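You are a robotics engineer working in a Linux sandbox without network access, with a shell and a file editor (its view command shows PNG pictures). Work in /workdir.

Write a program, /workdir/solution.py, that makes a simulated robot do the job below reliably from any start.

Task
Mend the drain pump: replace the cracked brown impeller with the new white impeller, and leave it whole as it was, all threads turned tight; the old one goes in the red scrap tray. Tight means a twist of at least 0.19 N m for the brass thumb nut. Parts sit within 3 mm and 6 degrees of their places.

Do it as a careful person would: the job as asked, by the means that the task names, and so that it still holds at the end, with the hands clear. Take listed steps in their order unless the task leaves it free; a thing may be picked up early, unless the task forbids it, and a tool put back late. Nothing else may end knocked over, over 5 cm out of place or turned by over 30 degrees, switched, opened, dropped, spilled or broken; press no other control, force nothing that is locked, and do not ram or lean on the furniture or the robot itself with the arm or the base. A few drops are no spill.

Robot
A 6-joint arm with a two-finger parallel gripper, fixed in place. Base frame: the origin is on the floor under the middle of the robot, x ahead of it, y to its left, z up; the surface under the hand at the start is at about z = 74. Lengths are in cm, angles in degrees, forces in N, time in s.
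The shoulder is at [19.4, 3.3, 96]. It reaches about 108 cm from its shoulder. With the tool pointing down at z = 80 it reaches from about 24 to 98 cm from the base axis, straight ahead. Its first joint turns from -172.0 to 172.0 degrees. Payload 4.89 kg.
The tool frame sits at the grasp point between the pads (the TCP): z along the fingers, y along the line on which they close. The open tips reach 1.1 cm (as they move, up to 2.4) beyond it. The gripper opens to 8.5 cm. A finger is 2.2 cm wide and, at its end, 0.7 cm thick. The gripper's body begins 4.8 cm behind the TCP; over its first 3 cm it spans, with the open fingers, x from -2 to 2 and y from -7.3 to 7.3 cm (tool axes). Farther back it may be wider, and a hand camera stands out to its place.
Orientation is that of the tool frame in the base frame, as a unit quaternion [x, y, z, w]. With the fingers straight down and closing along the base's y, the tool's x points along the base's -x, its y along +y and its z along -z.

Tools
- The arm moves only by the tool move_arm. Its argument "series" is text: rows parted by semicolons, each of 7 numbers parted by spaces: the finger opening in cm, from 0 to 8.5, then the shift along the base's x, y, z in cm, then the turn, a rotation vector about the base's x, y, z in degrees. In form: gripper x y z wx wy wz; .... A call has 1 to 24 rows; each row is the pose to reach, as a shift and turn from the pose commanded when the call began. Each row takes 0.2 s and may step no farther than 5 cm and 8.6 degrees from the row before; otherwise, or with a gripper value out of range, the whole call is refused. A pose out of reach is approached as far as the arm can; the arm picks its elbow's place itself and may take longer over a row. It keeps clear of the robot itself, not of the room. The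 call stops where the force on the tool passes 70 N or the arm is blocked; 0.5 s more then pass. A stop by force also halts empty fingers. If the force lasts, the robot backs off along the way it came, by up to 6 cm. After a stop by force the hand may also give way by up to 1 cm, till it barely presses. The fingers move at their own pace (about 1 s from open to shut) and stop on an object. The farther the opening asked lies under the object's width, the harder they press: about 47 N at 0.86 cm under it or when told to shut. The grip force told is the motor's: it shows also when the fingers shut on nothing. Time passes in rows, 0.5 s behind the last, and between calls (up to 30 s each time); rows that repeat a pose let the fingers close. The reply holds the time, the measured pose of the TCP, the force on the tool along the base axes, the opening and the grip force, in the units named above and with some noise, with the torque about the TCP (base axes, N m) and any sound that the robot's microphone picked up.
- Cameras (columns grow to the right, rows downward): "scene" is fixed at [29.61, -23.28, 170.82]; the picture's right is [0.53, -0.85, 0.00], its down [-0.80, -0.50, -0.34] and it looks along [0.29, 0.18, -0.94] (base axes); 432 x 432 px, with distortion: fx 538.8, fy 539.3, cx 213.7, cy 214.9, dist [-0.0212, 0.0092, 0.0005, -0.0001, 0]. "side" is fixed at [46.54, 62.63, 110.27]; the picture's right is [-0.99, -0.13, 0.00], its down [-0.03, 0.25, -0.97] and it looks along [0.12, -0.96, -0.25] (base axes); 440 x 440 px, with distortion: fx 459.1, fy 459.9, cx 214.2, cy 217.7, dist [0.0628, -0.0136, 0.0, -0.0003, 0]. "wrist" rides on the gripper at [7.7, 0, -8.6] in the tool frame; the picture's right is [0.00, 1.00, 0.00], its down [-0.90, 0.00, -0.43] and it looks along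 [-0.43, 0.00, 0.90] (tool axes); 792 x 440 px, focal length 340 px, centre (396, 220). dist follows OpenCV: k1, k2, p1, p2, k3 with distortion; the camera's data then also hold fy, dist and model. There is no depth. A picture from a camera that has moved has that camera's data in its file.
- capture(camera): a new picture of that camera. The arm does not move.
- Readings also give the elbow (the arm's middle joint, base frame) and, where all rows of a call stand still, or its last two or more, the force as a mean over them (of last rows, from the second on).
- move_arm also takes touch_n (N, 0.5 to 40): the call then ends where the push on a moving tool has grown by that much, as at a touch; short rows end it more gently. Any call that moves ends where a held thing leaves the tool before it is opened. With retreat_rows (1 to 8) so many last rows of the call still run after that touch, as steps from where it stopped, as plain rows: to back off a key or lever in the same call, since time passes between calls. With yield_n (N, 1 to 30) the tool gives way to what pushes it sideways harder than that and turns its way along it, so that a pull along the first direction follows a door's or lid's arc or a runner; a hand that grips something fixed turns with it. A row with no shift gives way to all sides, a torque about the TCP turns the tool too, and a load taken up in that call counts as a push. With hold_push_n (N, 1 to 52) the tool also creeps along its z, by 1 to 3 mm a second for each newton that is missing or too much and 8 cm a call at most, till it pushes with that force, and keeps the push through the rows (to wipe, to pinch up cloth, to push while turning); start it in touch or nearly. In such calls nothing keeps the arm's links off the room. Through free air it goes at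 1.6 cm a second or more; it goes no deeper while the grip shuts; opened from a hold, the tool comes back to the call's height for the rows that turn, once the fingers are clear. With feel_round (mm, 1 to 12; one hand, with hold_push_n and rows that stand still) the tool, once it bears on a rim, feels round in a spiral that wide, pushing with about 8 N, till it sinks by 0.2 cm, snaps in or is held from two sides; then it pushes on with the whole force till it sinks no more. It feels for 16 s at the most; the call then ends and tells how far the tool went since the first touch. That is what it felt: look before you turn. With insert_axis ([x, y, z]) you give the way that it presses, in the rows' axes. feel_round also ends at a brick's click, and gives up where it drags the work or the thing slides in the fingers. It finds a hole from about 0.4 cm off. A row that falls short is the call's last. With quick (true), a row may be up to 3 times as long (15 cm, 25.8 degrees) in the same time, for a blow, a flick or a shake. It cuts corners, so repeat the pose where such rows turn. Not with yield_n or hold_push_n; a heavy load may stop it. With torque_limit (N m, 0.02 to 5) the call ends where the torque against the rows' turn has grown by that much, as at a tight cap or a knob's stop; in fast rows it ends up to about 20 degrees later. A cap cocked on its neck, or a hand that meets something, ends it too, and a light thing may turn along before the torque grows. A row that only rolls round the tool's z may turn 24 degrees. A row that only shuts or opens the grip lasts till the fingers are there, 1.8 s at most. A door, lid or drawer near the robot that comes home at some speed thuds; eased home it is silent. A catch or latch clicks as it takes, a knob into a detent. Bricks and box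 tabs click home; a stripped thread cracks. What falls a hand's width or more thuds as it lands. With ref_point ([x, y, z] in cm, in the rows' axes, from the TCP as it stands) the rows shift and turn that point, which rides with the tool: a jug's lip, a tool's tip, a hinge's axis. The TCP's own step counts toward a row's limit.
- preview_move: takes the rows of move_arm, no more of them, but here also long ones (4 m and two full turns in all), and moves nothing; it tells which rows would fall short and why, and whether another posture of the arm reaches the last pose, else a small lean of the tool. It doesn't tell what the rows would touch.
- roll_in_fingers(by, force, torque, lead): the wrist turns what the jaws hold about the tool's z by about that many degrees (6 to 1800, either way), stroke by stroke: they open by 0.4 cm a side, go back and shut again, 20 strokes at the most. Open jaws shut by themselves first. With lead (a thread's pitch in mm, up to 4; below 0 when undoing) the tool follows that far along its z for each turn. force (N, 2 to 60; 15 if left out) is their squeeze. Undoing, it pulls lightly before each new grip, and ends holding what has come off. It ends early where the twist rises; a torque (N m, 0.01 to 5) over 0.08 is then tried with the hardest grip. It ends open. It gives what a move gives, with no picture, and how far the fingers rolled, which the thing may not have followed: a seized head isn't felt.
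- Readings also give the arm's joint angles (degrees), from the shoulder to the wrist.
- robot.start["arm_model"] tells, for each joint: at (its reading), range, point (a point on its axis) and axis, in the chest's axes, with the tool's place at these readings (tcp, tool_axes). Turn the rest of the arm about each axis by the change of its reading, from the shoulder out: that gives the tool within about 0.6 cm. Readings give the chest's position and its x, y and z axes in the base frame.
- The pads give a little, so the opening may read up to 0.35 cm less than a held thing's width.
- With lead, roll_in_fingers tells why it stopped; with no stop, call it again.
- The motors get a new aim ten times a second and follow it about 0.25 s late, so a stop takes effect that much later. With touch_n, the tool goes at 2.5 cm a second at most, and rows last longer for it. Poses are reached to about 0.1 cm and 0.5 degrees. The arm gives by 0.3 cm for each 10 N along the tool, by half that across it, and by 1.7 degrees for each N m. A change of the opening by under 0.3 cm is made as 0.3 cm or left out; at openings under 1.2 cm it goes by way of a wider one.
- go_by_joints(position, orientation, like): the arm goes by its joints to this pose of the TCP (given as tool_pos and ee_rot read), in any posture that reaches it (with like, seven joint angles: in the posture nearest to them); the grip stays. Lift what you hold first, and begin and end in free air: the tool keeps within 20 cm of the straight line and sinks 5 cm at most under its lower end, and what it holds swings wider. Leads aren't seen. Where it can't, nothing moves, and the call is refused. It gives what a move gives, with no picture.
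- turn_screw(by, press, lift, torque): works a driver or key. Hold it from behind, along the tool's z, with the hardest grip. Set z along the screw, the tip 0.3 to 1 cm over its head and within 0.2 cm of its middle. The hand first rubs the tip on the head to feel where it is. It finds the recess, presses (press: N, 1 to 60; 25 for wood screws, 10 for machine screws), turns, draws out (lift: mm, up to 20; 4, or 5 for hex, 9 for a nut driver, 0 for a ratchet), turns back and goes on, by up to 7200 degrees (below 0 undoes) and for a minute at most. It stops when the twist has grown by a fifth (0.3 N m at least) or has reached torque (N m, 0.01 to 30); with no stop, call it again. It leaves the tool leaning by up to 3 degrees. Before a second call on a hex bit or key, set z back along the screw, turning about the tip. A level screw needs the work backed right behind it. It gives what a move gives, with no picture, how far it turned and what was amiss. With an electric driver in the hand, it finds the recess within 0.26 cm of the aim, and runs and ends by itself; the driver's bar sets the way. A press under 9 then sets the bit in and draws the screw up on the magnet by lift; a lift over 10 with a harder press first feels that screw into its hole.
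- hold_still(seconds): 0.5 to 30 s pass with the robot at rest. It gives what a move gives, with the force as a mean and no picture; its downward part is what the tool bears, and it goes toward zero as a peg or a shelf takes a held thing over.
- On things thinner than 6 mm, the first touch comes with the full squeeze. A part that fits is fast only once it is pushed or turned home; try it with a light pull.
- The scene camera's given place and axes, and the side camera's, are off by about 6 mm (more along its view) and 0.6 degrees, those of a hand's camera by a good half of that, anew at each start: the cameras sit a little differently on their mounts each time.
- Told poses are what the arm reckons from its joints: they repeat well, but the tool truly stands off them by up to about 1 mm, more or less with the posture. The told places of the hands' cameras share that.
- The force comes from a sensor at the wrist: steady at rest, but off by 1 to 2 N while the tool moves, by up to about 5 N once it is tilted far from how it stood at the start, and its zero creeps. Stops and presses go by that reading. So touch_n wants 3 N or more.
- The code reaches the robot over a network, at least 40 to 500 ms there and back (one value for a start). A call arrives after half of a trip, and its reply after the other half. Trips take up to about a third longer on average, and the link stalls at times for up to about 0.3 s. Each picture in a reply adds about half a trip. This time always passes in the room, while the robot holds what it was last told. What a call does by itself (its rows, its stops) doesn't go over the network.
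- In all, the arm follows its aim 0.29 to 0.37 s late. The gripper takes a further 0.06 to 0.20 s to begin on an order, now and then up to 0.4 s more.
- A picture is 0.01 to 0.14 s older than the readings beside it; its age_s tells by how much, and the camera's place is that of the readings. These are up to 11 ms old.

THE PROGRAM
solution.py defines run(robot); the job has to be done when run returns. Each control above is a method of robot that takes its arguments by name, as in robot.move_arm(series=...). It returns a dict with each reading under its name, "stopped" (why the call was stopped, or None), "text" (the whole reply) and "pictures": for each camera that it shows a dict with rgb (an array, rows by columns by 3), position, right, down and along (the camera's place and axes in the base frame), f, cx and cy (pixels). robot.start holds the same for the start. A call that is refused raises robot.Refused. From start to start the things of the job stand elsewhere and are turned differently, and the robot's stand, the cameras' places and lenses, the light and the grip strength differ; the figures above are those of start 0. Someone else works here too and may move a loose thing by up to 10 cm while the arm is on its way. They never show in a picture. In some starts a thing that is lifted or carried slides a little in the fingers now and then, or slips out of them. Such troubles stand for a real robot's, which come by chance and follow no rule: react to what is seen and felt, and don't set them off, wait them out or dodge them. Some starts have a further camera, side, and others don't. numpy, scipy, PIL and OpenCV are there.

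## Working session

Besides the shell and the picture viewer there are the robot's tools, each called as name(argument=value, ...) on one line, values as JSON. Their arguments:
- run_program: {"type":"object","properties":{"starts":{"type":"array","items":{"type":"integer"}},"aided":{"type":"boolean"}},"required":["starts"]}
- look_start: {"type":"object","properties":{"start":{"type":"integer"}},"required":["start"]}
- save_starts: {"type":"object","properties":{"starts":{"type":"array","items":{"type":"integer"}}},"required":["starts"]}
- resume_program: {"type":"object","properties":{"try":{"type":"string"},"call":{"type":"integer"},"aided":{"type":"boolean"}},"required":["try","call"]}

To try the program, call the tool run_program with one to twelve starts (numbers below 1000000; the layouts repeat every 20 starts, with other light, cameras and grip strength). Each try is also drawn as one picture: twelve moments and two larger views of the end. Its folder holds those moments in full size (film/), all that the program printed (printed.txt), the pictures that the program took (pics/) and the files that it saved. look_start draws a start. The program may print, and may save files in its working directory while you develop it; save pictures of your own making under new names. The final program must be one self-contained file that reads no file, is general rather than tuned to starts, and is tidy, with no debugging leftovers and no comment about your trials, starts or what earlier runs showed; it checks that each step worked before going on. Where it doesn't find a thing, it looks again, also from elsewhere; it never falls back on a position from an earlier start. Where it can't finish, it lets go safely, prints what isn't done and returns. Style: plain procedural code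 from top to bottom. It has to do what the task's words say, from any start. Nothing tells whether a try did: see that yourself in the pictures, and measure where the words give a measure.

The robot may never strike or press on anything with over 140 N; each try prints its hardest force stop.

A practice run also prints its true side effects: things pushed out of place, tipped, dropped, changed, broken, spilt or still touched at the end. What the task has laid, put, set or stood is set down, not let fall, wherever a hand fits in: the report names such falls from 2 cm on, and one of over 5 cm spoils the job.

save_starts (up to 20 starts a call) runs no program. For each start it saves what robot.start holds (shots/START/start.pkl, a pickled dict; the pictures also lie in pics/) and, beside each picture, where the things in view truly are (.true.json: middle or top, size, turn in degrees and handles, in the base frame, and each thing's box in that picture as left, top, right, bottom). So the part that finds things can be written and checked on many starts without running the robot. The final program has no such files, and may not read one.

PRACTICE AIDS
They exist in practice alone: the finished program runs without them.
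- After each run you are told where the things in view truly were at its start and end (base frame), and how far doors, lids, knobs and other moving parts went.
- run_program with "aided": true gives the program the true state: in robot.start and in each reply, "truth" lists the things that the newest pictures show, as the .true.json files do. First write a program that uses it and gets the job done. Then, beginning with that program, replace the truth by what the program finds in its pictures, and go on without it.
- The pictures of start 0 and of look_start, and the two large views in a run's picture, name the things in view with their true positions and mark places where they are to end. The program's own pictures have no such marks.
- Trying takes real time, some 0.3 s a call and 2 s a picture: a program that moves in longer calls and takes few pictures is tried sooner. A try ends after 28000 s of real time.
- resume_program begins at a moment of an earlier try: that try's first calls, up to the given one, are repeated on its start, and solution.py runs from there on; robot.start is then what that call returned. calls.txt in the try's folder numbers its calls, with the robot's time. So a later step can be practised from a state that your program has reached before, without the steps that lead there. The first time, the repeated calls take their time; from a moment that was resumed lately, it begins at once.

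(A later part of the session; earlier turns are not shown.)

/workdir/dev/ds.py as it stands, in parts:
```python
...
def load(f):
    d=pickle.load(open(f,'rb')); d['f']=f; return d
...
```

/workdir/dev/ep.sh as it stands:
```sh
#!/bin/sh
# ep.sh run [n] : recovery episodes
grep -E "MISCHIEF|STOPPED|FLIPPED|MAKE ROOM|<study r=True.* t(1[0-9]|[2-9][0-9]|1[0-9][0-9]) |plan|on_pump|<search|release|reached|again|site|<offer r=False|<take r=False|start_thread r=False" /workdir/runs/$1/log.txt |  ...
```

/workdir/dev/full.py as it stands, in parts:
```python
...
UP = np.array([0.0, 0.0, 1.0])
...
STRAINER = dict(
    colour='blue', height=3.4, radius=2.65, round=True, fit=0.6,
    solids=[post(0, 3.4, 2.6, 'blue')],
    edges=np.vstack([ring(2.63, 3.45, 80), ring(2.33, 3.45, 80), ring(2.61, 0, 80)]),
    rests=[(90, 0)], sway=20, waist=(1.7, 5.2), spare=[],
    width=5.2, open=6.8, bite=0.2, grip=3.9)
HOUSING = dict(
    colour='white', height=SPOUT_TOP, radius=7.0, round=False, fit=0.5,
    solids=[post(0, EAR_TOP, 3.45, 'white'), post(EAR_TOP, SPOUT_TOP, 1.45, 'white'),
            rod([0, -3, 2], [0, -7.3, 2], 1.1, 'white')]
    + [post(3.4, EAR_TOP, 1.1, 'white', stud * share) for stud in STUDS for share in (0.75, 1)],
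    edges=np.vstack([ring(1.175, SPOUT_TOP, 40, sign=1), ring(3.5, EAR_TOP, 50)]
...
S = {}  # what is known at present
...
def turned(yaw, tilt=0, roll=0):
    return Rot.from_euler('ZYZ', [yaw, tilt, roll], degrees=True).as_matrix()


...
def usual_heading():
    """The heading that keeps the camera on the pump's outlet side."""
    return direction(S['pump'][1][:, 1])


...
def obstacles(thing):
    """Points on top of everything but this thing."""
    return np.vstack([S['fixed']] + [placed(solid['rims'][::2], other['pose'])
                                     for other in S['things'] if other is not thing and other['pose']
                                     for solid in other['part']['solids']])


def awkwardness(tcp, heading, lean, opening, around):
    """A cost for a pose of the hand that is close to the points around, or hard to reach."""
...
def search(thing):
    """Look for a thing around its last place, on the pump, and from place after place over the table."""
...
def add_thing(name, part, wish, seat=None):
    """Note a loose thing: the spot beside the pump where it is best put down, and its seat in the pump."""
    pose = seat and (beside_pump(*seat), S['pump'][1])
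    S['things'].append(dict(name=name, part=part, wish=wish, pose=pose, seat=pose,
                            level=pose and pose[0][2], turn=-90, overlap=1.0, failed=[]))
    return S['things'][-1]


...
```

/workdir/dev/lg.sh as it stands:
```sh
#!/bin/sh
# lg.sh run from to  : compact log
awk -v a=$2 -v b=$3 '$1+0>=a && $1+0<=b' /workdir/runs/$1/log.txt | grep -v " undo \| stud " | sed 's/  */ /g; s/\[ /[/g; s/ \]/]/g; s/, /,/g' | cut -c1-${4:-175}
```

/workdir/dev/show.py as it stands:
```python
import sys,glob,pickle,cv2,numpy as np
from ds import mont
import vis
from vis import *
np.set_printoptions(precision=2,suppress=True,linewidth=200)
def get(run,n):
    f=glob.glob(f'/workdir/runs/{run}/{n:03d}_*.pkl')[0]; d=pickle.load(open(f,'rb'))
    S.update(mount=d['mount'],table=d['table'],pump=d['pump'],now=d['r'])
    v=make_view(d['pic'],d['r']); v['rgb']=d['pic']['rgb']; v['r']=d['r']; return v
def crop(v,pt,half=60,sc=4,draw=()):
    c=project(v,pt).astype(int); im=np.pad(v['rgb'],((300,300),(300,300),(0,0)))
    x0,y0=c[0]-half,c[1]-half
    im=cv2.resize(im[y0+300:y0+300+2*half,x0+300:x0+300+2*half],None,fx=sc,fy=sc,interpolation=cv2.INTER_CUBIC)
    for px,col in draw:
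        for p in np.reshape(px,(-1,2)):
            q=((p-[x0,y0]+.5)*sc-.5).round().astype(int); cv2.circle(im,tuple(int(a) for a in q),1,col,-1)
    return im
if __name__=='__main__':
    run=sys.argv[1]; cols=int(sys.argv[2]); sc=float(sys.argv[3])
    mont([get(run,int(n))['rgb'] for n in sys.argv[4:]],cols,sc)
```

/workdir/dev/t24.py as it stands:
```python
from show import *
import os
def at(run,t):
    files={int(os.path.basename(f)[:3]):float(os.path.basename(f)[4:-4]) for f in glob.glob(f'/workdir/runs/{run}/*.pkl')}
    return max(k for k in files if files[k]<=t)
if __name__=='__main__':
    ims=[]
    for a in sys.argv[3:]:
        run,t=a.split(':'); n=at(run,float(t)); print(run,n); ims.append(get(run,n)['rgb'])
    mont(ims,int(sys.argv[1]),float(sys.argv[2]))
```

run_program(starts=[40,41,43,44,45,46,47,48,49,50,51,52])

```text
start 40: the program ran to its end; ended at 1151 s after 603 calls; force stops 0; side effects: none; picture: runs/021_start40/film.png
truly, at the start (base frame, cm): new white impeller middle [65.9, -23.8, 77.0], turned -25.0 degrees; blue lint strainer middle [55.5, -25.0, 81.7], turned -90.0 degrees; grey pump housing middle [54.9, -25.0, 83.4], turned -90.0 degrees; brass thumb nut middle [60.6, -25.0, 84.8], turned -90.0 degrees; brass thumb nut middle [53.4, -20.4, 84.8], turned -90.0 degrees; brass thumb nut middle [53.4, -29.6, 84.8], turned -90.0 degrees; cracked brown impeller middle [55.5, -25.0, 79.8], turned -90.0 degrees; scrap top [63.5, 2.0, 74.4], turned -90.0 degrees; wooden impeller stand middle [59.5, -48.7, 75.4], turned -90.0 degrees
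truly, at the end (base frame, cm): new white impeller middle [55.5, -25.0, 79.8], turned -26.0 degrees; blue lint strainer middle [55.5, -24.9, 81.7], turned -90.0 degrees; grey pump housing middle [54.9, -25.0, 83.4], turned -90.0 degrees; brass thumb nut middle [60.6, -25.0, 84.8], turned 54.0 degrees; brass thumb nut middle [53.4, -20.4, 84.8], turned 55.0 degrees; brass thumb nut middle [53.4, -29.6, 84.8], turned 11.0 degrees; cracked brown impeller middle [63.6, 2.0, 77.4], turned -89.0 degrees; scrap top [63.5, 2.0, 74.4], turned -90.0 degrees; wooden impeller stand middle [59.5, -48.7, 75.4], turned -90.0 degrees; leaflet middle [85.0, -12.7, 87.3], turned -103.0 degrees; red scrap tray middle [63.5, 2.0, 75.7], turned -90.0 degrees
The nut has slipped out of the fingers.
The pump is mended.
t 1150.9

start 41: the program ran to its end; ended at 1075 s after 584 calls; force stops 0; side effects: none; picture: runs/021_start41/film.png
truly, at the start (base frame, cm): new white impeller middle [78.7, 23.7, 77.0], turned -81.0 degrees; blue lint strainer middle [64.0, 21.6, 81.7], turned -45.0 degrees; grey pump housing middle [63.6, 21.1, 83.4], turned -45.0 degrees; brass thumb nut middle [67.6, 25.2, 84.8], turned -45.0 degrees; brass thumb nut middle [59.2, 23.3, 84.8], turned -45.0 degrees; brass thumb nut middle [65.7, 16.8, 84.8], turned -45.0 degrees; cracked brown impeller middle [64.0, 21.6, 79.8], turned -45.0 degrees; scrap top [50.6, 46.3, 74.4], turned -45.0 degrees
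truly, at the end (base frame, cm): new white impeller middle [64.0, 21.5, 79.8], turned -51.0 degrees; blue lint strainer middle [64.0, 21.5, 81.7], turned -45.0 degrees; grey pump housing middle [63.6, 21.1, 83.4], turned -45.0 degrees; brass thumb nut middle [67.6, 25.2, 84.8], turned 99.0 degrees; brass thumb nut middle [59.2, 23.3, 84.8], turned 104.0 degrees; brass thumb nut middle [65.7, 16.8, 84.8], turned 57.0 degrees; cracked brown impeller middle [50.5, 46.4, 77.4], turned -45.0 degrees; scrap top [50.6, 46.3, 74.4], turned -45.0 degrees; wooden impeller stand middle [83.6, 7.6, 75.4], turned -45.0 degrees; leaflet middle [82.5, 46.9, 87.3], turned -48.0 degrees; red scrap tray middle [50.6, 46.3, 75.7], turned -45.0 degrees
The pump is mended.
t 1074.8

start 43: the program ran to its end; ended at 1002 s after 664 calls; force stops 0; side effects: none; picture: runs/021_start43/film.png
truly, at the start (base frame, cm): new white impeller middle [34.3, 39.0, 77.0], turned -68.0 degrees; blue lint strainer middle [30.0, 55.5, 81.7], turned 0.0 degrees; grey pump housing middle [30.0, 54.9, 83.4], turned 0.0 degrees; brass thumb nut middle [30.0, 60.6, 84.8], turned 0.0 degrees; brass thumb nut middle [25.4, 53.3, 84.8], turned 0.0 degrees; brass thumb nut middle [34.6, 53.3, 84.8], turned 0.0 degrees; scrap top [3.0, 63.5, 74.4], turned 0.0 degrees; red scrap tray middle [3.0, 63.5, 75.7], turned 0.0 degrees; leaflet middle [20.5, 86.8, 87.3], turned 5.0 degrees
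truly, at the end (base frame, cm): new white impeller middle [30.1, 55.4, 79.8], turned -68.0 degrees; blue lint strainer middle [30.1, 55.4, 81.7], turned -1.0 degrees; grey pump housing middle [30.0, 54.9, 83.4], turned -1.0 degrees; brass thumb nut middle [30.0, 60.6, 84.8], turned 178.0 degrees; brass thumb nut middle [25.4, 53.3, 84.8], turned -117.0 degrees; brass thumb nut middle [34.6, 53.3, 84.8], turned 59.0 degrees; cracked brown impeller middle [3.0, 63.5, 77.4], turned 0.0 degrees; scrap top [3.0, 63.5, 74.4], turned 0.0 degrees; wooden impeller stand middle [53.8, 59.5, 75.4], turned 0.0 degrees; leaflet middle [20.5, 86.8, 87.3], turned 5.0 degrees; red scrap tray middle [3.0, 63.5, 75.7], turned 0.0 degrees
The housing has slipped out of the fingers.
The nut has slipped out of the fingers.
The pump is mended.
t 1001.7

start 44: the program ran to its end; ended at 1006 s after 646 calls; force stops 0; side effects: none; picture: runs/021_start44/film.png
truly, at the start (base frame, cm): new white impeller middle [97.6, 24.7, 77.0], turned -169.0 degrees; blue lint strainer middle [74.6, 25.1, 81.7], turned -45.0 degrees; grey pump housing middle [74.2, 24.7, 83.4], turned -45.0 degrees; brass thumb nut middle [78.2, 28.7, 84.8], turned -45.0 degrees; brass thumb nut middle [69.8, 26.8, 84.8], turned -45.0 degrees; brass thumb nut middle [76.3, 20.3, 84.8], turned -45.0 degrees; scrap top [61.2, 49.9, 74.4], turned -45.0 degrees
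truly, at the end (base frame, cm): new white impeller middle [74.5, 25.1, 79.8], turned -79.0 degrees; blue lint strainer middle [74.6, 25.1, 81.7], turned -45.0 degrees; grey pump housing middle [74.3, 24.7, 83.4], turned -45.0 degrees; brass thumb nut middle [78.2, 28.7, 84.8], turned 106.0 degrees; brass thumb nut middle [69.8, 26.8, 84.8], turned 108.0 degrees; brass thumb nut middle [76.3, 20.3, 84.8], turned 52.0 degrees; cracked brown impeller middle [61.2, 50.0, 77.4], turned -45.0 degrees; scrap top [61.2, 49.9, 74.4], turned -45.0 degrees; wooden impeller stand middle [94.2, 11.1, 75.4], turned -45.0 degrees; leaflet middle [87.4, 55.5, 87.3], turned -49.0 degrees; red scrap tray middle [61.2, 49.9, 75.7], turned -45.0 degrees
The pump is mended.
t 1006.0

start 45: the program ran to its end; ended at 1205 s after 669 calls; force stops 0; side effects: none; picture: runs/021_start45/film.png
truly, at the start (base frame, cm): new white impeller middle [66.9, -29.3, 77.0], turned 148.0 degrees; blue lint strainer middle [55.5, -20.0, 81.7], turned -90.0 degrees; grey pump housing middle [54.9, -20.0, 83.4], turned -90.0 degrees; brass thumb nut middle [60.6, -20.0, 84.8], turned -90.0 degrees; brass thumb nut middle [53.4, -15.4, 84.8], turned -90.0 degrees; brass thumb nut middle [53.4, -24.6, 84.8], turned -90.0 degrees; scrap top [63.5, 7.0, 74.4], turned -90.0 degrees
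truly, at the end (base frame, cm): new white impeller middle [55.4, -20.0, 79.8], turned 148.0 degrees; blue lint strainer middle [55.4, -19.9, 81.7], turned -91.0 degrees; grey pump housing middle [54.9, -20.0, 83.4], turned -91.0 degrees; brass thumb nut middle [60.6, -20.0, 84.8], turned 73.0 degrees; brass thumb nut middle [53.4, -15.4, 84.8], turned 74.0 degrees; brass thumb nut middle [53.4, -24.6, 84.8], turned -9.0 degrees; cracked brown impeller middle [63.6, 7.0, 77.4], turned -90.0 degrees; scrap top [63.5, 7.0, 74.4], turned -90.0 degrees; wooden impeller stand middle [59.5, -43.7, 75.4], turned -90.0 degrees; leaflet middle [91.3, -17.5, 87.3], turned -88.0 degrees; red scrap tray middle [63.5, 7.0, 75.7], turned -90.0 degrees
The pump is mended.
t 1204.5

start 46: the program ran to its end; ended at 1234 s after 793 calls; force stops 0; side effects: none; picture: runs/021_start46/film.png
truly, at the start (base frame, cm): new white impeller middle [73.2, 9.0, 77.0], turned -10.0 degrees; blue lint strainer middle [64.0, 21.6, 81.7], turned -45.0 degrees; grey pump housing middle [63.6, 21.1, 83.4], turned -45.0 degrees; brass thumb nut middle [67.6, 25.2, 84.8], turned -45.0 degrees; brass thumb nut middle [59.2, 23.3, 84.8], turned -45.0 degrees; brass thumb nut middle [65.7, 16.8, 84.8], turned -45.0 degrees; scrap top [50.6, 46.3, 74.4], turned -45.0 degrees; wooden impeller stand middle [83.6, 7.6, 75.4], turned -45.0 degrees
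truly, at the end (base frame, cm): new white impeller middle [64.0, 21.6, 79.8], turned -12.0 degrees; blue lint strainer middle [63.9, 21.5, 81.7], turned -37.0 degrees; grey pump housing middle [63.6, 21.1, 83.4], turned -45.0 degrees; brass thumb nut middle [67.6, 25.2, 84.8], turned -172.0 degrees; brass thumb nut middle [59.2, 23.3, 84.8], turned 103.0 degrees; brass thumb nut middle [65.7, 16.8, 84.8], turned 60.0 degrees; cracked brown impeller middle [50.6, 46.4, 77.4], turned -45.0 degrees; scrap top [50.6, 46.3, 74.4], turned -45.0 degrees; wooden impeller stand middle [83.6, 7.6, 75.4], turned -45.0 degrees; leaflet middle [89.8, 38.5, 87.3], turned -35.0 degrees; red scrap tray middle [50.6, 46.3, 75.7], turned -45.0 degrees
The new impeller has slipped out of the fingers.
The new impeller has moved in the fingers.
The new impeller has moved in the fingers.
The strainer has moved in the fingers.
The housing has moved in the fingers.
The nut has moved in the fingers.
The nut has slipped out of the fingers.
The pump is mended.
t 1233.7

start 47: the program ran to its end; ended at 1048 s after 583 calls; force stops 0; side effects: none; picture: runs/021_start47/film.png
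truly, at the start (base frame, cm): new white impeller middle [75.2, 38.1, 77.0], turned -99.0 degrees; blue lint strainer middle [60.5, 32.2, 81.7], turned -45.0 degrees; grey pump housing middle [60.1, 31.8, 83.4], turned -45.0 degrees; brass thumb nut middle [64.1, 35.8, 84.8], turned -45.0 degrees; brass thumb nut middle [55.7, 33.9, 84.8], turned -45.0 degrees; brass thumb nut middle [62.2, 27.4, 84.8], turned -45.0 degrees; cracked brown impeller middle [60.5, 32.2, 79.8], turned -45.0 degrees; scrap top [47.0, 56.9, 74.4], turned -45.0 degrees
truly, at the end (base frame, cm): new white impeller middle [60.4, 32.2, 79.8], turned -69.0 degrees; blue lint strainer middle [60.4, 32.2, 81.7], turned -45.0 degrees; grey pump housing middle [60.1, 31.7, 83.4], turned -45.0 degrees; brass thumb nut middle [64.1, 35.8, 84.8], turned 97.0 degrees; brass thumb nut middle [55.7, 33.9, 84.8], turned 78.0 degrees; brass thumb nut middle [62.2, 27.4, 84.8], turned 68.0 degrees; cracked brown impeller middle [47.0, 57.1, 77.4], turned -46.0 degrees; scrap top [47.0, 56.9, 74.4], turned -45.0 degrees; wooden impeller stand middle [80.1, 18.2, 75.4], turned -45.0 degrees; leaflet middle [83.0, 59.8, 87.3], turned -47.0 degrees; red scrap tray middle [47.0, 56.9, 75.7], turned -45.0 degrees
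The pump is mended.
t 1048.3

start 48: the program ran to its end; ended at 995 s after 587 calls; force stops 0; side effects: none; picture: runs/021_start48/film.png
truly, at the start (base frame, cm): new white impeller middle [69.7, 17.3, 77.0], turned 143.0 degrees; blue lint strainer middle [60.5, 25.1, 81.7], turned -45.0 degrees; grey pump housing middle [60.1, 24.7, 83.4], turned -45.0 degrees; brass thumb nut middle [64.1, 28.7, 84.8], turned -45.0 degrees; brass thumb nut middle [55.7, 26.8, 84.8], turned -45.0 degrees; brass thumb nut middle [62.2, 20.3, 84.8], turned -45.0 degrees; scrap top [47.0, 49.9, 74.4], turned -45.0 degrees; red scrap tray middle [47.0, 49.9, 75.7], turned -45.0 degrees
truly, at the end (base frame, cm): new white impeller middle [60.5, 25.1, 79.8], turned -23.0 degrees; blue lint strainer middle [60.5, 25.1, 81.7], turned -40.0 degrees; grey pump housing middle [60.1, 24.6, 83.4], turned -45.0 degrees; brass thumb nut middle [64.1, 28.7, 84.8], turned 107.0 degrees; brass thumb nut middle [55.7, 26.8, 84.8], turned 107.0 degrees; brass thumb nut middle [62.2, 20.3, 84.8], turned 61.0 degrees; cracked brown impeller middle [47.0, 50.0, 77.4], turned -45.0 degrees; scrap top [47.0, 49.9, 74.4], turned -45.0 degrees; wooden impeller stand middle [80.1, 11.1, 75.4], turned -45.0 degrees; leaflet middle [86.5, 39.2, 87.3], turned -41.0 degrees; red scrap tray middle [47.0, 49.9, 75.7], turned -45.0 degrees
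The pump is mended.
t 995.3

start 49: the program ran to its end; ended at 954 s after 585 calls; force stops 0; side effects: none; picture: runs/021_start49/film.png
truly, at the start (base frame, cm): new white impeller middle [65.8, 3.5, 77.0], turned -28.0 degrees; blue lint strainer middle [67.5, 18.0, 81.7], turned -45.0 degrees; grey pump housing middle [67.1, 17.6, 83.4], turned -45.0 degrees; brass thumb nut middle [71.1, 21.6, 84.8], turned -45.0 degrees; brass thumb nut middle [62.7, 19.8, 84.8], turned -45.0 degrees; brass thumb nut middle [69.3, 13.2, 84.8], turned -45.0 degrees; scrap top [54.1, 42.8, 74.4], turned -45.0 degrees
truly, at the end (base frame, cm): new white impeller middle [67.5, 18.0, 79.8], turned -29.0 degrees; blue lint strainer middle [67.5, 18.0, 81.7], turned -15.0 degrees; grey pump housing middle [67.2, 17.6, 83.4], turned -45.0 degrees; brass thumb nut middle [71.1, 21.6, 84.8], turned 94.0 degrees; brass thumb nut middle [62.7, 19.8, 84.8], turned 100.0 degrees; brass thumb nut middle [69.3, 13.2, 84.8], turned 55.0 degrees; cracked brown impeller middle [54.2, 42.8, 77.4], turned -45.0 degrees; scrap top [54.1, 42.8, 74.4], turned -45.0 degrees; wooden impeller stand middle [87.2, 4.1, 75.4], turned -45.0 degrees; leaflet middle [89.6, 42.1, 87.3], turned -41.0 degrees; red scrap tray middle [54.1, 42.8, 75.7], turned -45.0 degrees
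The pump is mended.
t 954.2

start 50: the program ran to its end; ended at 1382 s after 771 calls; force stops 0; side effects: none; picture: runs/021_start50/film.png
truly, at the start (base frame, cm): new white impeller middle [88.8, 28.9, 77.0], turned 73.0 degrees; blue lint strainer middle [60.5, 32.2, 81.7], turned -45.0 degrees; grey pump housing middle [60.1, 31.8, 83.4], turned -45.0 degrees; brass thumb nut middle [64.1, 35.8, 84.8], turned -45.0 degrees; brass thumb nut middle [55.7, 33.9, 84.8], turned -45.0 degrees; brass thumb nut middle [62.2, 27.4, 84.8], turned -45.0 degrees; cracked brown impeller middle [60.5, 32.2, 79.8], turned -45.0 degrees; scrap top [47.0, 56.9, 74.4], turned -45.0 degrees
truly, at the end (base frame, cm): new white impeller middle [60.4, 32.1, 79.8], turned -139.0 degrees; blue lint strainer middle [60.4, 32.2, 81.7], turned -45.0 degrees; grey pump housing middle [60.1, 31.8, 83.4], turned -45.0 degrees; brass thumb nut middle [64.1, 35.8, 84.8], turned -132.0 degrees; brass thumb nut middle [55.7, 33.9, 84.8], turned 106.0 degrees; brass thumb nut middle [62.2, 27.4, 84.8], turned 61.0 degrees; cracked brown impeller middle [47.0, 57.0, 77.4], turned -45.0 degrees; scrap top [47.0, 56.9, 74.4], turned -45.0 degrees; wooden impeller stand middle [80.1, 18.2, 75.4], turned -45.0 degrees; leaflet middle [76.9, 59.6, 87.3], turned -33.0 degrees; red scrap tray middle [47.0, 56.9, 75.7], turned -45.0 degrees
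The nut has slipped out of the fingers.
The pump is mended.
t 1382.1

start 51: the program ran to its end; ended at 959 s after 624 calls; force stops 0; side effects: none; picture: runs/021_start51/film.png
truly, at the start (base frame, cm): new white impeller middle [85.3, 30.7, 77.0], turned -88.0 degrees; blue lint strainer middle [67.5, 32.2, 81.7], turned -45.0 degrees; grey pump housing middle [67.1, 31.8, 83.4], turned -45.0 degrees; brass thumb nut middle [71.1, 35.8, 84.8], turned -45.0 degrees; brass thumb nut middle [62.7, 33.9, 84.8], turned -45.0 degrees; brass thumb nut middle [69.3, 27.4, 84.8], turned -45.0 degrees; scrap top [54.1, 56.9, 74.4], turned -45.0 degrees
truly, at the end (base frame, cm): new white impeller middle [67.5, 32.2, 79.8], turned -73.0 degrees; blue lint strainer middle [67.5, 32.1, 81.7], turned -46.0 degrees; grey pump housing middle [67.2, 31.8, 83.4], turned -45.0 degrees; brass thumb nut middle [71.1, 35.8, 84.8], turned 83.0 degrees; brass thumb nut middle [62.7, 33.9, 84.8], turned 87.0 degrees; brass thumb nut middle [69.3, 27.4, 84.8], turned 57.0 degrees; cracked brown impeller middle [54.0, 56.9, 77.4], turned -46.0 degrees; scrap top [54.1, 56.9, 74.4], turned -45.0 degrees; wooden impeller stand middle [87.2, 18.2, 75.4], turned -45.0 degrees; leaflet middle [82.7, 57.7, 87.3], turned -51.0 degrees; red scrap tray middle [54.1, 56.9, 75.7], turned -45.0 degrees
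The pump is mended.
t 959.2

start 52: the program ran to its end; ended at 956 s after 617 calls; force stops 0; side effects: none; picture: runs/021_start52/film.png
truly, at the start (base frame, cm): new white impeller middle [69.4, -32.5, 77.0], turned 150.0 degrees; blue lint strainer middle [55.5, -25.0, 81.7], turned -90.0 degrees; grey pump housing middle [54.9, -25.0, 83.4], turned -90.0 degrees; brass thumb nut middle [60.6, -25.0, 84.8], turned -90.0 degrees; brass thumb nut middle [53.4, -20.4, 84.8], turned -90.0 degrees; brass thumb nut middle [53.4, -29.6, 84.8], turned -90.0 degrees; cracked brown impeller middle [55.5, -25.0, 79.8], turned -90.0 degrees; scrap top [63.5, 2.0, 74.4], turned -90.0 degrees; leaflet middle [85.3, -28.4, 87.3], turned -85.0 degrees; red scrap tray middle [63.5, 2.0, 75.7], turned -90.0 degrees
truly, at the end (base frame, cm): new white impeller middle [55.4, -25.0, 79.8], turned 150.0 degrees; blue lint strainer middle [55.5, -25.0, 81.7], turned -90.0 degrees; grey pump housing middle [55.0, -25.0, 83.4], turned -91.0 degrees; brass thumb nut middle [60.6, -25.0, 84.8], turned 65.0 degrees; brass thumb nut middle [53.4, -20.4, 84.8], turned 70.0 degrees; brass thumb nut middle [53.4, -29.6, 84.8], turned -29.0 degrees; cracked brown impeller middle [63.6, 2.1, 77.4], turned -89.0 degrees; scrap top [63.5, 2.0, 74.4], turned -90.0 degrees; wooden impeller stand middle [59.5, -48.7, 75.4], turned -90.0 degrees; leaflet middle [85.3, -28.4, 87.3], turned -85.0 degrees; red scrap tray middle [63.5, 2.0, 75.7], turned -90.0 degrees
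The pump is mended.
t 955.7
```

```bash
cd /workdir/runs; for d in 021_start*; do echo -n "$d: "; grep " tight " $d/log.txt | sed 's/.*twists=(\([^)]*\)).*/\1/' | awk -F, '{printf "%s ", $NF}'; echo " slack:$(grep -c ' slack ' $d/log.txt) early:$(grep -c EARLY $d/log.txt) heard:$(grep -c HEARD $d/log.txt) flipped:$(grep -c FLIPPED $d/log.txt)"; done; grep -h HEARD 021_start*/log.txt | sed 's/.*HEARD//; s/|.*//' | sort | uniq -c; for s in 48 49 46; do echo == $s; awk '/>park a=\(strainer/,/<park/' 021_start$s/log.txt | sed 's/  */ /g' | cut -c1-170| head -4; awk '/>install a=\(strainer/,/<install/' 021_start$s/log.txt | sed 's/  */ /g' | cut -c1-190; done
```

```text
021_start40: 0.42 0.35 0.48 0.41 0.37 0.48  slack:0 early:5 heard:0 flipped:0
021_start41: 0.38 0.56 0.46 0.38 0.39 0.67  slack:0 early:3 heard:0 flipped:0
021_start43: 0.41 0.40 0.40 0.46 0.35 0.66  slack:0 early:5 heard:2 flipped:0
021_start44: 0.42 0.38 0.40 0.52 0.40 0.38  slack:0 early:3 heard:0 flipped:0
021_start45: 0.36 0.37 0.56 0.48 0.38 0.66  slack:0 early:3 heard:0 flipped:0
021_start46: 0.43 0.55 0.43 0.38 0.38 0.51  slack:0 early:7 heard:1 flipped:0
021_start47: 0.36 0.51 0.46 0.53 0.41 0.68  slack:0 early:3 heard:0 flipped:0
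021_start48: 0.51 0.59 0.45 0.41 0.43 0.33  slack:0 early:3 heard:0 flipped:0
021_start49: 0.44 0.42 0.47 0.39 0.33 0.72  slack:0 early:3 heard:0 flipped:0
021_start50: 0.38 0.39 0.36 0.55 0.37 0.40  slack:0 early:3 heard:1 flipped:0
021_start51: 0.43 0.44 0.49 0.53 0.37 0.40  slack:0 early:3 heard:0 flipped:0
021_start52: 0.35 0.39 0.64 0.56 0.34 0.55  slack:0 early:4 heard:0 flipped:0
      4  thud  
== 48
 386.6 >park a=(strainer) | [60.43, 25.11, 83.95] F[0.1, -0.5, -0.8] g5.26/21.6 j-33
 394.7 <carry r=True | [46.25, 32.25, 79.14] F[0.3, 0.0, -0.1] g5.26/20.8 j-21
 399.3 <set_down r=True pose=P([46.29 32.2 74.04] t0 y-45.0) | [46.23, 32.27, 80.99] F[0.8, -0.2, -1.1] g6.77/0.1 j-21
 399.3 <park r=None pose=P([46.29 32.2 74.04] t0 y-45.0) | [46.23, 32.27, 80.99] F[0.8, -0.2, -1.1] g6.77/0.1 j-21
 574.0 >install a=(strainer,P([60.44 25.15 80.04] t0 y-44.9),81.04) | [60.45, 25.15, 89.4] F[0.2, -0.5, -0.6] g3.02/0.1 j-33
 576.8 look share=0.94 overlap=0.96 | [46.29, 32.2, 91.53] F[0.5, -0.4, -0.2] g6.84/0.1 j-22
 576.8 <study r=True pose=P([46.23 32.3 74.04] t0 y-45.0) | [46.29, 32.2, 91.53] F[0.5, -0.4, -0.2] g6.84/0.1 j-22
 586.8 <take r=True pose=P([46.25 32.25 74.04] t0 y-45.0) | [46.26, 32.25, 77.94] F[-0.1, -0.1, -0.5] g5.26/17.0 j-21
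 593.9 <carry r=True | [60.39, 25.18, 87.45] F[0.2, 0.1, -0.4] g5.26/21.4 j-33
 595.8 offer share=0.88 slide=0.85 tilt=0.96 off=[ 0.06 0.03 -3.89] | [60.47, 25.17, 87.45] F[-0.2, 0.1, -0.4] g5.26/21.1 j-33
 597.8 offer share=0.84 slide=0.83 tilt=0.78 off=[-0. 0.03 -3.86] | [60.36, 25.1, 84.94] F[0.4, 0.0, -0.3] g5.26/20.5 j-33
 603.5 offer share=0.84 slide=0.81 tilt=0.58 off=[ 0.02 0.03 -3.87] | [60.43, 25.1, 84.91] F[0.2, -0.2, -0.6] g5.26/20.6 j-33
 603.5 <offer r=True pose=P([46.25 32.25 74.04] t0 y-45.0) | [60.43, 25.1, 84.91] F[0.2, -0.2, -0.6] g5.26/20.6 j-33
 605.8 sink short=-0.01 shift=[0. 0. 0.] | [60.44, 25.11, 83.9] F[0.4, -0.1, 0.2] g5.26/20.6 j-33 STOP
 608.4 seated share=0.93 off=[ 0.02 -0.01 0. ] overlap=0.93 | [60.41, 25.09, 88.91] F[0.4, -0.1, -0.7] g6.84/0.2 j-33
 608.4 <install r=None pose=P([60.44 25.15 80.04] t0 y-44.9) | [60.41, 25.09, 88.91] F[0.4, -0.1, -0.7] g6.84/0.2 j-33
== 49
 397.2 >park a=(strainer) | [67.48, 17.99, 83.98] F[-0.1, -0.7, 0.1] g5.24/17.1 j-40
 405.2 <carry r=True | [53.4, 23.66, 79.1] F[0.1, 0.6, 0.2] g5.24/17.6 j-33
 409.7 <set_down r=True pose=P([53.29 23.64 74.03] t0 y-44.8) | [53.37, 23.67, 81.02] F[0.0, 0.5, 0.3] g6.8/0.1 j-33
 409.7 <park r=None pose=P([53.29 23.64 74.03] t0 y-44.8) | [53.37, 23.67, 81.02] F[0.0, 0.5, 0.3] g6.8/0.1 j-33
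 502.3 >install a=(strainer,P([67.44 18. 80.03] t0 y-44.9),81.03) | [67.46, 18.12, 89.27] F[0.2, 0.2, 0.1] g3.04/0.1 j-41
 505.2 look share=0.92 overlap=0.97 | [53.29, 23.67, 91.53] F[-0.5, 0.1, 0.3] g6.84/0.0 j-18
 505.2 <study r=True pose=P([53.41 23.65 74.03] t0 y-44.8) | [53.29, 23.67, 91.53] F[-0.5, 0.1, 0.3] g6.84/0.0 j-18
 519.7 <take r=True pose=P([53.42 23.65 74.03] t0 y-44.8) | [53.43, 23.61, 77.99] F[-0.1, 0.3, 3.3] g5.24/16.9 j-4
 526.2 <carry r=True | [67.4, 18.01, 87.44] F[-0.7, 0.3, 0.6] g5.24/17.5 j-41
 526.2 offer share=0.93 slide=0.07 tilt=0.99 off=[ 0.08 0.03 -4.01] | [67.4, 18.01, 87.44] F[-0.7, 0.3, 0.6] g5.24/17.5 j-41
 533.7 offer share=0.93 slide=0.13 tilt=0.84 off=[ 0.08 0.04 -4.01] | [67.39, 18.0, 85.09] F[0.3, 0.4, -0.1] g5.24/17.1 j-41
 538.6 offer share=0.93 slide=0.10 tilt=0.85 off=[ 0.09 0.01 -4.03] | [67.35, 17.92, 85.04] F[0.0, 0.3, -0.2] g5.24/17.1 j-41
 543.5 <offer r=True pose=P([53.42 23.65 74.03] t0 y-44.8) | [67.38, 17.99, 85.12] F[0.0, 0.4, 0.0] g5.24/17.4 j-41
 545.7 sink short=-0.10 shift=[0. 0. 0.] | [67.39, 18.0, 84.02] F[-0.4, -0.1, 0.7] g5.24/17.0 j-41 STOP
 548.6 seated share=0.85 off=[-0.07 -0. 0. ] overlap=0.93 | [67.34, 18.02, 88.99] F[0.0, 0.4, -0.4] g6.8/0.1 j-41
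 548.6 <install r=None pose=P([67.44 18. 80.03] t0 y-44.9) | [67.34, 18.02, 88.99] F[0.0, 0.4, -0.4] g6.8/0.1 j-41
== 46
 387.5 >park a=(strainer) | [64.01, 21.55, 83.94] F[0.1, -0.1, 0.3] g5.26/19.4 j-37
 395.8 <carry r=True | [49.84, 28.65, 79.18] F[0.2, 0.0, 0.0] g5.26/20.5 j-27
 400.7 <set_down r=True pose=P([49.85 28.64 74.04] t0 y-45.0) | [49.84, 28.68, 80.91] F[0.5, -0.2, -0.6] g6.77/0.1 j-26
 400.7 <park r=None pose=P([49.85 28.64 74.04] t0 y-45.0) | [49.84, 28.68, 80.91] F[0.5, -0.2, -0.6] g6.77/0.1 j-26
 627.9 >install a=(strainer,P([63.99 21.57 80.04] t0 y-45.0),81.04) | [63.94, 21.52, 89.35] F[0.8, 0.2, -0.7] g2.95/0.1 j-37
 630.9 look share=0.94 overlap=0.96 | [49.82, 28.6, 91.58] F[0.8, 0.1, -0.1] g6.88/0.1 j-26
 630.9 <study r=True pose=P([49.84 28.68 74.04] t0 y-45.0) | [49.82, 28.6, 91.58] F[0.8, 0.1, -0.1] g6.88/0.1 j-26
 641.6 <take r=True pose=P([49.87 28.69 74.04] t0 y-45.0) | [49.85, 28.7, 77.99] F[0.5, 0.1, 0.2] g5.26/20.3 j-27
 648.1 <carry r=True | [63.9, 21.6, 87.4] F[0.5, 0.2, 0.0] g5.26/19.2 j-37
 649.0 offer share=0.90 slide=3.78 tilt=1.03 off=[ 0.03 0.11 -4. ] | [64.03, 21.56, 87.44] F[0.8, 0.5, -0.3] g5.26/19.0 j-37
 649.0 <offer r=False pose=P([49.87 28.69 74.04] t0 y-45.0) | [64.03, 21.56, 87.44] F[0.8, 0.5, -0.3] g5.26/19.0 j-37
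 649.0 >park a=(strainer) | [64.03, 21.56, 87.44] F[0.8, 0.5, -0.3] g5.26/19.0 j-37
 657.3 <carry r=True | [49.88, 28.65, 79.15] F[0.3, -0.3, 0.2] g5.26/19.0 j-27
 662.3 <set_down r=True pose=P([49.85 28.64 74.04] t0 y-44.9) | [49.84, 28.66, 80.84] F[0.9, 0.0, 0.0] g6.84/0.1 j-27
 662.3 <park r=None pose=P([49.85 28.64 74.04] t0 y-44.9) | [49.84, 28.66, 80.84] F[0.9, 0.0, 0.0] g6.84/0.1 j-27
 665.0 look share=0.94 overlap=0.96 | [49.94, 28.66, 91.54] F[0.5, 0.1, -0.3] g6.84/0.0 j-27
 665.0 <study r=True pose=P([49.88 28.65 74.04] t0 y-44.9) | [49.94, 28.66, 91.54] F[0.5, 0.1, -0.3] g6.84/0.0 j-27
 676.9 <take r=True pose=P([49.86 28.66 74.04] t0 y-44.9) | [49.89, 28.69, 77.94] F[0.5, 0.2, 0.2] g5.26/20.5 j-27
 683.4 <carry r=True | [64.04, 21.55, 87.49] F[0.2, 0.1, 0.0] g5.18/19.5 j-37
 685.5 offer share=0.89 slide=0.12 tilt=0.74 off=[ 0.05 -0. -3.93] | [63.98, 21.56, 87.45] F[0.5, 0.2, -0.2] g5.18/19.1 j-37
 691.4 offer share=0.85 slide=0.15 tilt=0.64 off=[ 0.06 0. -3.93] | [63.96, 21.55, 84.97] F[0.3, 0.2, -0.3] g5.18/19.1 j-37
 691.4 offer share=0.88 slide=0.14 tilt=0.83 off=[ 0.06 -0.01 -3.93] | [63.96, 21.55, 84.97] F[0.3, 0.2, -0.3] g5.18/19.1 j-37
 691.4 <offer r=True pose=P([49.86 28.66 74.04] t0 y-44.9) | [63.96, 21.55, 84.97] F[0.3, 0.2, -0.3] g5.18/19.1 j-37
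 694.0 sink short=-0.01 shift=[0. 0. 0.] | [63.92, 21.54, 83.96] F[0.6, 0.2, 0.6] g5.18/19.0 j-37 STOP
 696.8 seated share=0.84 off=[-0.03 -0.05 0. ] overlap=0.92 | [63.99, 21.61, 88.95] F[0.2, -0.1, -0.6] g6.84/0.0 j-37
 696.8 <install r=None pose=P([63.99 21.57 80.04] t0 y-45.0) | [63.99, 21.61, 88.95] F[0.2, -0.1, -0.6] g6.84/0.0 j-37
```

View /workdir/runs/021_start46/film.png

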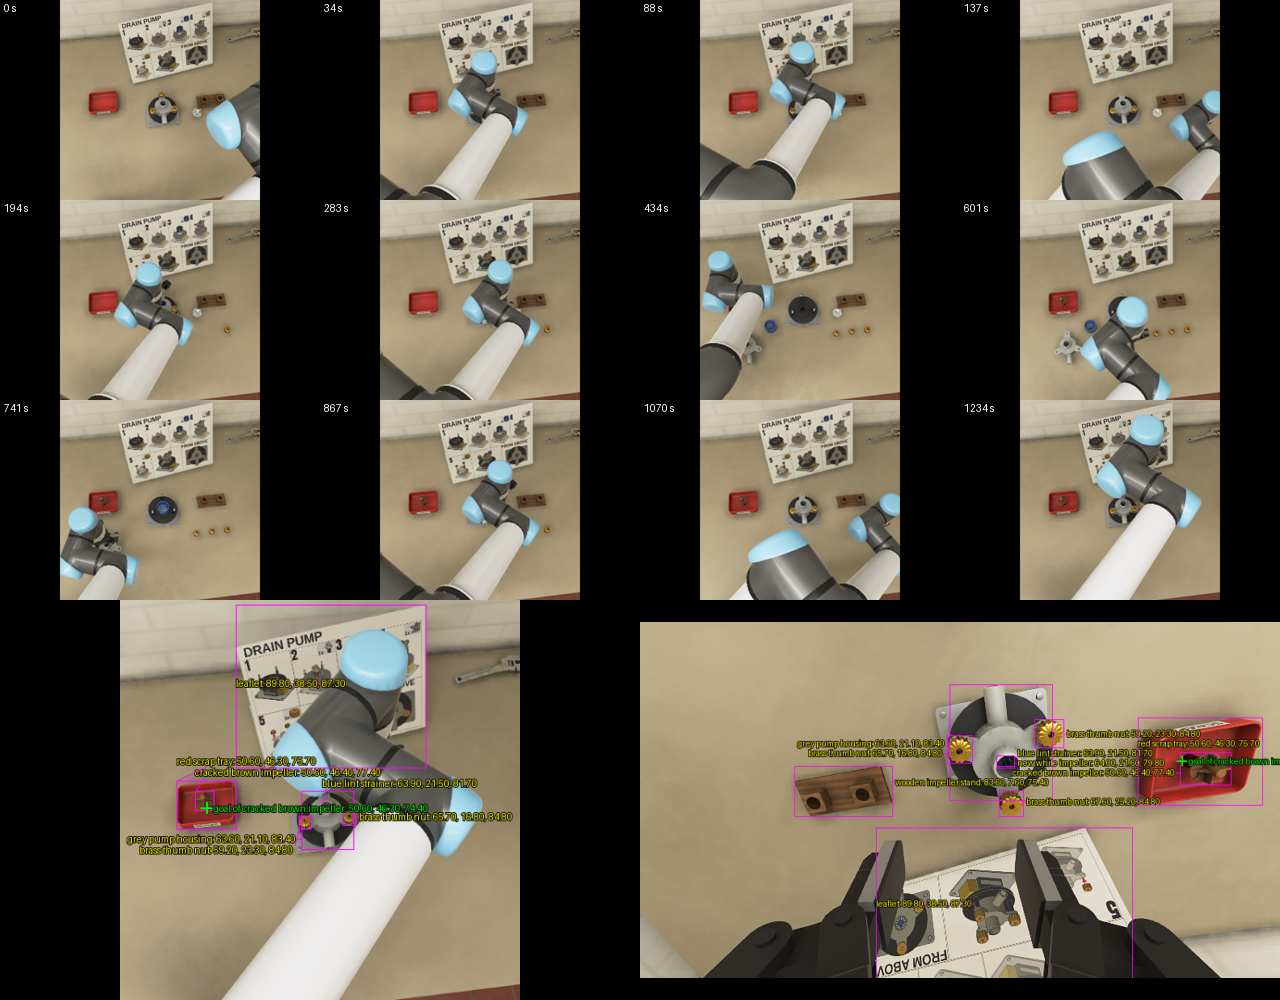

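```bash
cd /workdir/dev; cat > t31.py <<'E'
import glob,pickle,re,numpy as np,os
import full
from full import *
np.set_printoptions(precision=2,suppress=True,linewidth=200)
for run in sorted(glob.glob('../runs/021_start*')):
    d=pickle.load(open(sorted(glob.glob(run+'/*.pkl'))[-1],'rb'))
    S.update(mount=d['mount'],table=d['table'],pump=d['pump'],things=[])
    S['fixed']=np.load(run+'/fixed.npy')@S['pump'][1].T+S['pump'][0]
    txt=open(run+'/log.txt').read(); P={}
    for name in ('housing','strainer'):
        m=re.search(r'>park a=\(%s\).*?<park r=None pose=P\(\[(.*?)\] t\d+ y([-\d.]+)'%name,txt,re.S); P[name]=(np.array(m.group(1).split(),float),turned(float(m.group(2))))
    h=add_thing('housing',HOUSING,0); h['pose']=P['housing']; s=add_thing('strainer',STRAINER,0); s['pose']=P['strainer']
    around=obstacles(s)
    print(run[-7:],((s['pose'][0]-S['pump'][0])@S['pump'][1])[:2],np.array([awkwardness(s['pose'][0]+3.9*UP,usual_heading()+k,0,6.8,around) for k in (-45,-30,-15,0,15,30,45)]))
E
python t31.py; for s in 40 43 46 50; do echo == $s; ./ep.sh 021_start$s 30; done
```

```text
start40 [-15.  -5.] [0.   0.   0.27 0.17 0.27 0.07 0.  ]
start41 [-15.  -5.] [0.   0.   0.27 0.1  0.27 0.07 0.  ]
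start43 [-15.  -5.] [0.   0.   0.27 0.17 0.27 0.07 0.  ]
start44 [-15.  -5.] [0.   0.   0.27 0.1  0.27 0.07 0.  ]
start45 [-15.  -5.] [0.   0.   0.26 0.04 0.26 0.   0.  ]
start46 [-15.  -5.] [0.   0.   0.26 0.1  0.26 0.07 0.  ]
start47 [-15.  -5.] [0.   0.   0.06 0.16 0.17 0.07 0.  ]
start48 [-15.  -5.] [0.   0.   0.27 0.17 0.27 0.07 0.  ]
start49 [-14.  -6.] [0.   0.   0.1  1.47 1.23 1.55 0.44]
start50 [-15.  -5.] [0.   0.   0.27 0.1  0.27 0.07 0.  ]
start51 [-15.  -5.] [0.   0.   0.27 0.04 0.26 0.   0.  ]
start52 [-15.  -5.] [0.   0.   0.27 0.04 0.27 0.   0.  ]
== 40
 60.7 <search r=None pose=P([65.98 -23.71 74.05] t0 y0.0) g8.53/0.0 j-52
 300.2 <search r=None pose=P([44.77 -45.98 74.05] t0 y0.0) g8.47/0.2 j-53
== 43
 45.0 <search r=None pose=P([34.35 39.1 74.03] t0 y0.0) g8.51/0.1 j-56
 545.2 STOPPED stopped in row 5: the held thing left the tool; the commanded pose is now the measured one g1.47/0.0 j-17
 547.2 <offer r=False pose=P([5.04 42.68 74.03] t0 y-0.5) g1.47/0.0 j-17
 726.6 STOPPED stopped in row 6: the held thing left the tool; the commanded pose is now the measured one g1.63/0.0 j-16
 728.7 <offer r=False pose=P([51.05 44.46 74.03] t0 y-0.2) g1.63/0.0 j-167
 739.3 <search r=None pose=P([40.82 49.93 74.03] t0 y0.0) g8.51/0.0 j-53
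== 46
 47.0 <search r=None pose=P([73.25 9.05 74.04] t0 y0.0) g8.53/0.1 j-52
 457.1 STOPPED stopped in row 5: the held thing left the tool; the commanded pose is now the measured one g0.0/33.2 j-49
 459.3 <offer r=False pose=P([73.25 9.05 74.04] t0 y0.0) g0.0/34.0 j-49
 467.8 <search r=None pose=P([73.31 9.02 74.9 ] t72 y140.6) g8.53/0.0 j-52
 470.1 <study r=True pose=P([73.31 8.97 74.9 ] t72 y140.6) g8.53/0.0 j-12
 470.1 plan plan=(4.71,(3.50,4.00,-39.38,14,1.10),-58.00) g8.53/0.0 j-12
 480.7 again score=0.77 shift=[0. -0.07 0. ] g6.23/0.0 j41
 484.6 reached short=[-0.02 0.04 0.05] g6.23/0.0 j40
 487.7 site cost=0.00 spot=[70.74 11.09 74.04] over=2 g3.92/39.3 j40
 498.1 release off=[0.04 -0.04 -0.01] g3.92/40.6 j16 STOP
 529.6 <offer r=False pose=P([70.66 11.09 74.04] t0 y0.0) g1.15/41.7 j-37
 566.5 <offer r=False pose=P([51.99 9.48 74.04] t0 y0.0) g1.15/41.4 j-37
 649.0 <offer r=False pose=P([49.87 28.69 74.04] t0 y-45.0) g5.26/19.0 j-37
 727.5 <offer r=False pose=P([37.21 30.05 74.04] t0 y-43.2) g2.99/42.0 j-37
 929.2 <offer r=False pose=P([71.17 -1. 74.04] t0 y-44.9) g2.41/40.3 j-165
1077.5 STOPPED stopped in row 5: the held thing left the tool; the commanded pose is now the measured one g1.66/0.0 j-17
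1079.6 <offer r=False pose=P([76.02 -6.01 74.04] t0 y-45.1) g1.66/0.0 j-170
== 50
 54.3 <search r=None pose=P([88.83 28.87 74. ] t0 y0.0) g8.49/0.2 j-50
 526.0 <take r=False pose=P([88.86 28.86 74. ] t0 y0.0) g3.04/0.1 j-4
 535.7 <search r=None pose=P([81.55 35.15 74.86] t72 y-41.2) g8.51/0.0 j-50
 538.4 <study r=True pose=P([81.58 35.16 74.86] t72 y-41.2) g8.51/0.1 j-9
 538.4 plan plan=(6.00,(0.90,1.80,318.75,0,0.89),0) g8.51/0.1 j-9
 551.1 again score=0.85 shift=[0.07 -0.07 0. ] g4.0/0.3 j56
 555.7 reached short=[0.04 0.04 0.05] g4.0/0.0 j56
 559.0 site cost=0.00 spot=[48.41 20.16 74. ] over=13.80 g1.89/44.9 j56
 580.0 release off=[0.08 0.03 0.12] g1.89/44.8 j-90 STOP
 588.7 <study r=True pose=P([48.71 19.21 74.86] t72 y97.5) g8.51/0.0 j-17
 588.7 plan plan=(0.56,(3.50,4.00,-82.50,14,1.10),-58.00) g8.51/0.0 j-17
 601.8 again score=0.82 shift=[-0.07 0. 0. ] g6.23/0.0 j103
 606.5 reached short=[0.02 -0.06 -0.04] g6.23/0.1 j102
 610.0 site cost=0.00 spot=[48.28 22.51 74. ] over=2 g3.89/42.5 j102
 621.1 release off=[0.05 0.06 -0.05] g3.89/42.1 j51 STOP
1092.4 STOPPED stopped in row 9: the held thing left the tool; the commanded pose is now the measured one g1.63/0.1 j-16
1094.7 <offer r=False pose=P([72.43 4.49 74. ] t0 y-45.5) g1.63/0.0 j-166
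1108.4 <search r=None pose=P([68.03 26.95 74. ] t0 y0.0) g8.51/0.0 j-51
1124.4 <take r=False pose=P([68.03 26.99 74. ] t0 y0.0) g4.53/0.1 j-138
1139.3 <take r=False pose=P([68.02 26.99 74. ] t0 y0.0) g4.53/0.0 j-138
1145.1 plan plan=(24.15,(0.80,2.50,135,21,0.17),21) g8.51/0.1 j-12
1158.6 again score=0.76 shift=[0.07 0. 0. ] g4.71/0.0 j-132
1163.2 reached short=[0.06 -0.03 -0.02] g4.71/0.1 j-131
1166.5 site cost=0.00 spot=[48.41 20.16 74. ] over=13.80 g2.55/37.1 j-132
1181.2 release off=[0.04 -0.04 0.05] g2.55/37.0 j-104 STOP
```

```bash
cd /workdir/dev; ./lg.sh 021_start50 505 536; ./lg.sh 021_start50 1108 1146; python t24.py 3 0.7 021_start50:516 021_start50:522 021_start50:526 021_start50:530 021_start50:1112 021_start50:1123
```

```text
 508.2 <carry r=True | [47.08,57.06,83.17] F[-0.8,-0.9,1.1] g1.2/45.0 j-2
 508.2 <over_tray r=True | [47.08,57.06,83.17] F[-0.8,-0.9,1.1] g1.2/45.0 j-2
 514.2 <set_down r=True pose=P([47.08 57.06 74.4] t0 y-45.2) | [47.11,57.07,85.02] F[-1.1,0.3,0.1] g3.04/0.0 j-2
 514.2 <scrap r=None pose=P([47.08 57.06 74.4] t0 y-45.2) | [47.11,57.07,85.02] F[-1.1,0.3,0.1] g3.04/0.0 j-2
 514.2 >install a=(new impeller,P([60.46 32.15 76.8] t0 y-45.1),80.90) | [47.11,57.07,85.02] F[-1.1,0.3,0.1] g3.04/0.0 j-2
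 519.9 look share=0.80 overlap=0.90 | [88.6,28.7,91.48] F[-1.3,0.6,0.2] g3.04/0.1 j-5
 519.9 <study r=True pose=P([88.86 28.86 74.] t0 y0.0) | [88.6,28.7,91.48] F[-1.3,0.6,0.2] g3.04/0.1 j-5
 523.2 lowfit share=0.00 d=[0. 0. 0.] n=35 | [88.92,28.89,85.98] F[-1.3,-0.5,1.3] g3.04/0.1 j-4
 526.0 <take r=False pose=P([88.86 28.86 74.] t0 y0.0) | [88.91,28.87,86.98] F[-1.0,0.0,0.3] g3.04/0.1 j-4
 528.5 lowfit share=0.00 d=[0. 0. 0.] n=36 | [88.63,28.76,91.53] F[-0.4,-0.1,0.3] g3.04/0.1 j-4
 528.5 look share=0.00 overlap=0.00 | [88.63,28.76,91.53] F[-0.4,-0.1,0.3] g3.04/0.1 j-4
 528.5 <study r=False pose=P([88.86 28.86 74.] t0 y0.0) | [88.63,28.76,91.53] F[-0.4,-0.1,0.3] g3.04/0.1 j-4
 528.5 >search a=(new impeller) | [88.63,28.76,91.53] F[-0.4,-0.1,0.3] g3.04/0.1 j-4
 532.6 seen fits=((0.86,[83.71 33.24 75.81]),(0.50,[87.71 41.07 77.05])) | [78.71,25.34,104.9] F[-0.4,-0.2,0.9] g8.51/0.1 j-10
 535.7 confirm score=0.85 off=0.03 | [76.78,30.29,105.02] F[-0.2,-0.8,0.0] g8.51/0.0 j-50
 535.7 <search r=None pose=P([81.55 35.15 74.86] t72 y-41.2) | [76.78,30.29,105.02] F[-0.2,-0.8,0.0] g8.51/0.0 j-50
1108.4 confirm score=0.91 off=0.09 | [68.03,27.09,105.04] F[-1.4,-0.2,-0.1] g8.51/0.0 j-51
1108.4 <search r=None pose=P([68.03 26.95 74.] t0 y0.0) | [68.03,27.09,105.04] F[-1.4,-0.2,-0.1] g8.51/0.0 j-51
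1112.4 look share=1.00 overlap=0.90 | [68.08,26.96,91.51] F[-1.3,0.0,0.2] g4.53/0.1 j-138
1112.4 <study r=True pose=P([68.01 26.96 74.] t0 y0.0) | [68.08,26.96,91.51] F[-1.3,0.0,0.2] g4.53/0.1 j-138
1124.4 <take r=False pose=P([68.03 26.99 74.] t0 y0.0) | [68.05,26.99,82.72] F[-1.2,-0.3,-0.4] g4.53/0.1 j-138
1127.4 look share=1.00 overlap=0.89 | [68.05,26.99,91.5] F[-0.8,-0.5,-0.5] g4.53/0.0 j-138
1127.4 <study r=True pose=P([68.02 26.97 74.] t0 y0.0) | [68.05,26.99,91.5] F[-0.8,-0.5,-0.5] g4.53/0.0 j-138
1139.3 <take r=False pose=P([68.02 26.99 74.] t0 y0.0) | [68.03,26.96,82.65] F[-0.9,-0.6,-0.6] g4.53/0.0 j-138
1145.1 look share=1.00 overlap=0.91 | [68.04,26.96,91.51] F[-1.4,-0.2,0.5] g8.51/0.1 j-12
1145.1 <study r=True pose=P([68.02 26.95 74.] t0 y0.0) | [68.04,26.96,91.51] F[-1.4,-0.2,0.5] g8.51/0.1 j-12
1145.1 >stand_up a=(nut) | [68.04,26.96,91.51] F[-1.4,-0.2,0.5] g8.51/0.1 j-12
1145.1 plan plan=(24.15,(0.80,2.50,135,21,0.17),21) | [68.04,26.96,91.51] F[-1.4,-0.2,0.5] g8.51/0.1 j-12
021_start50 33
021_start50 34
021_start50 35
021_start50 36
021_start50 94
021_start50 97
```

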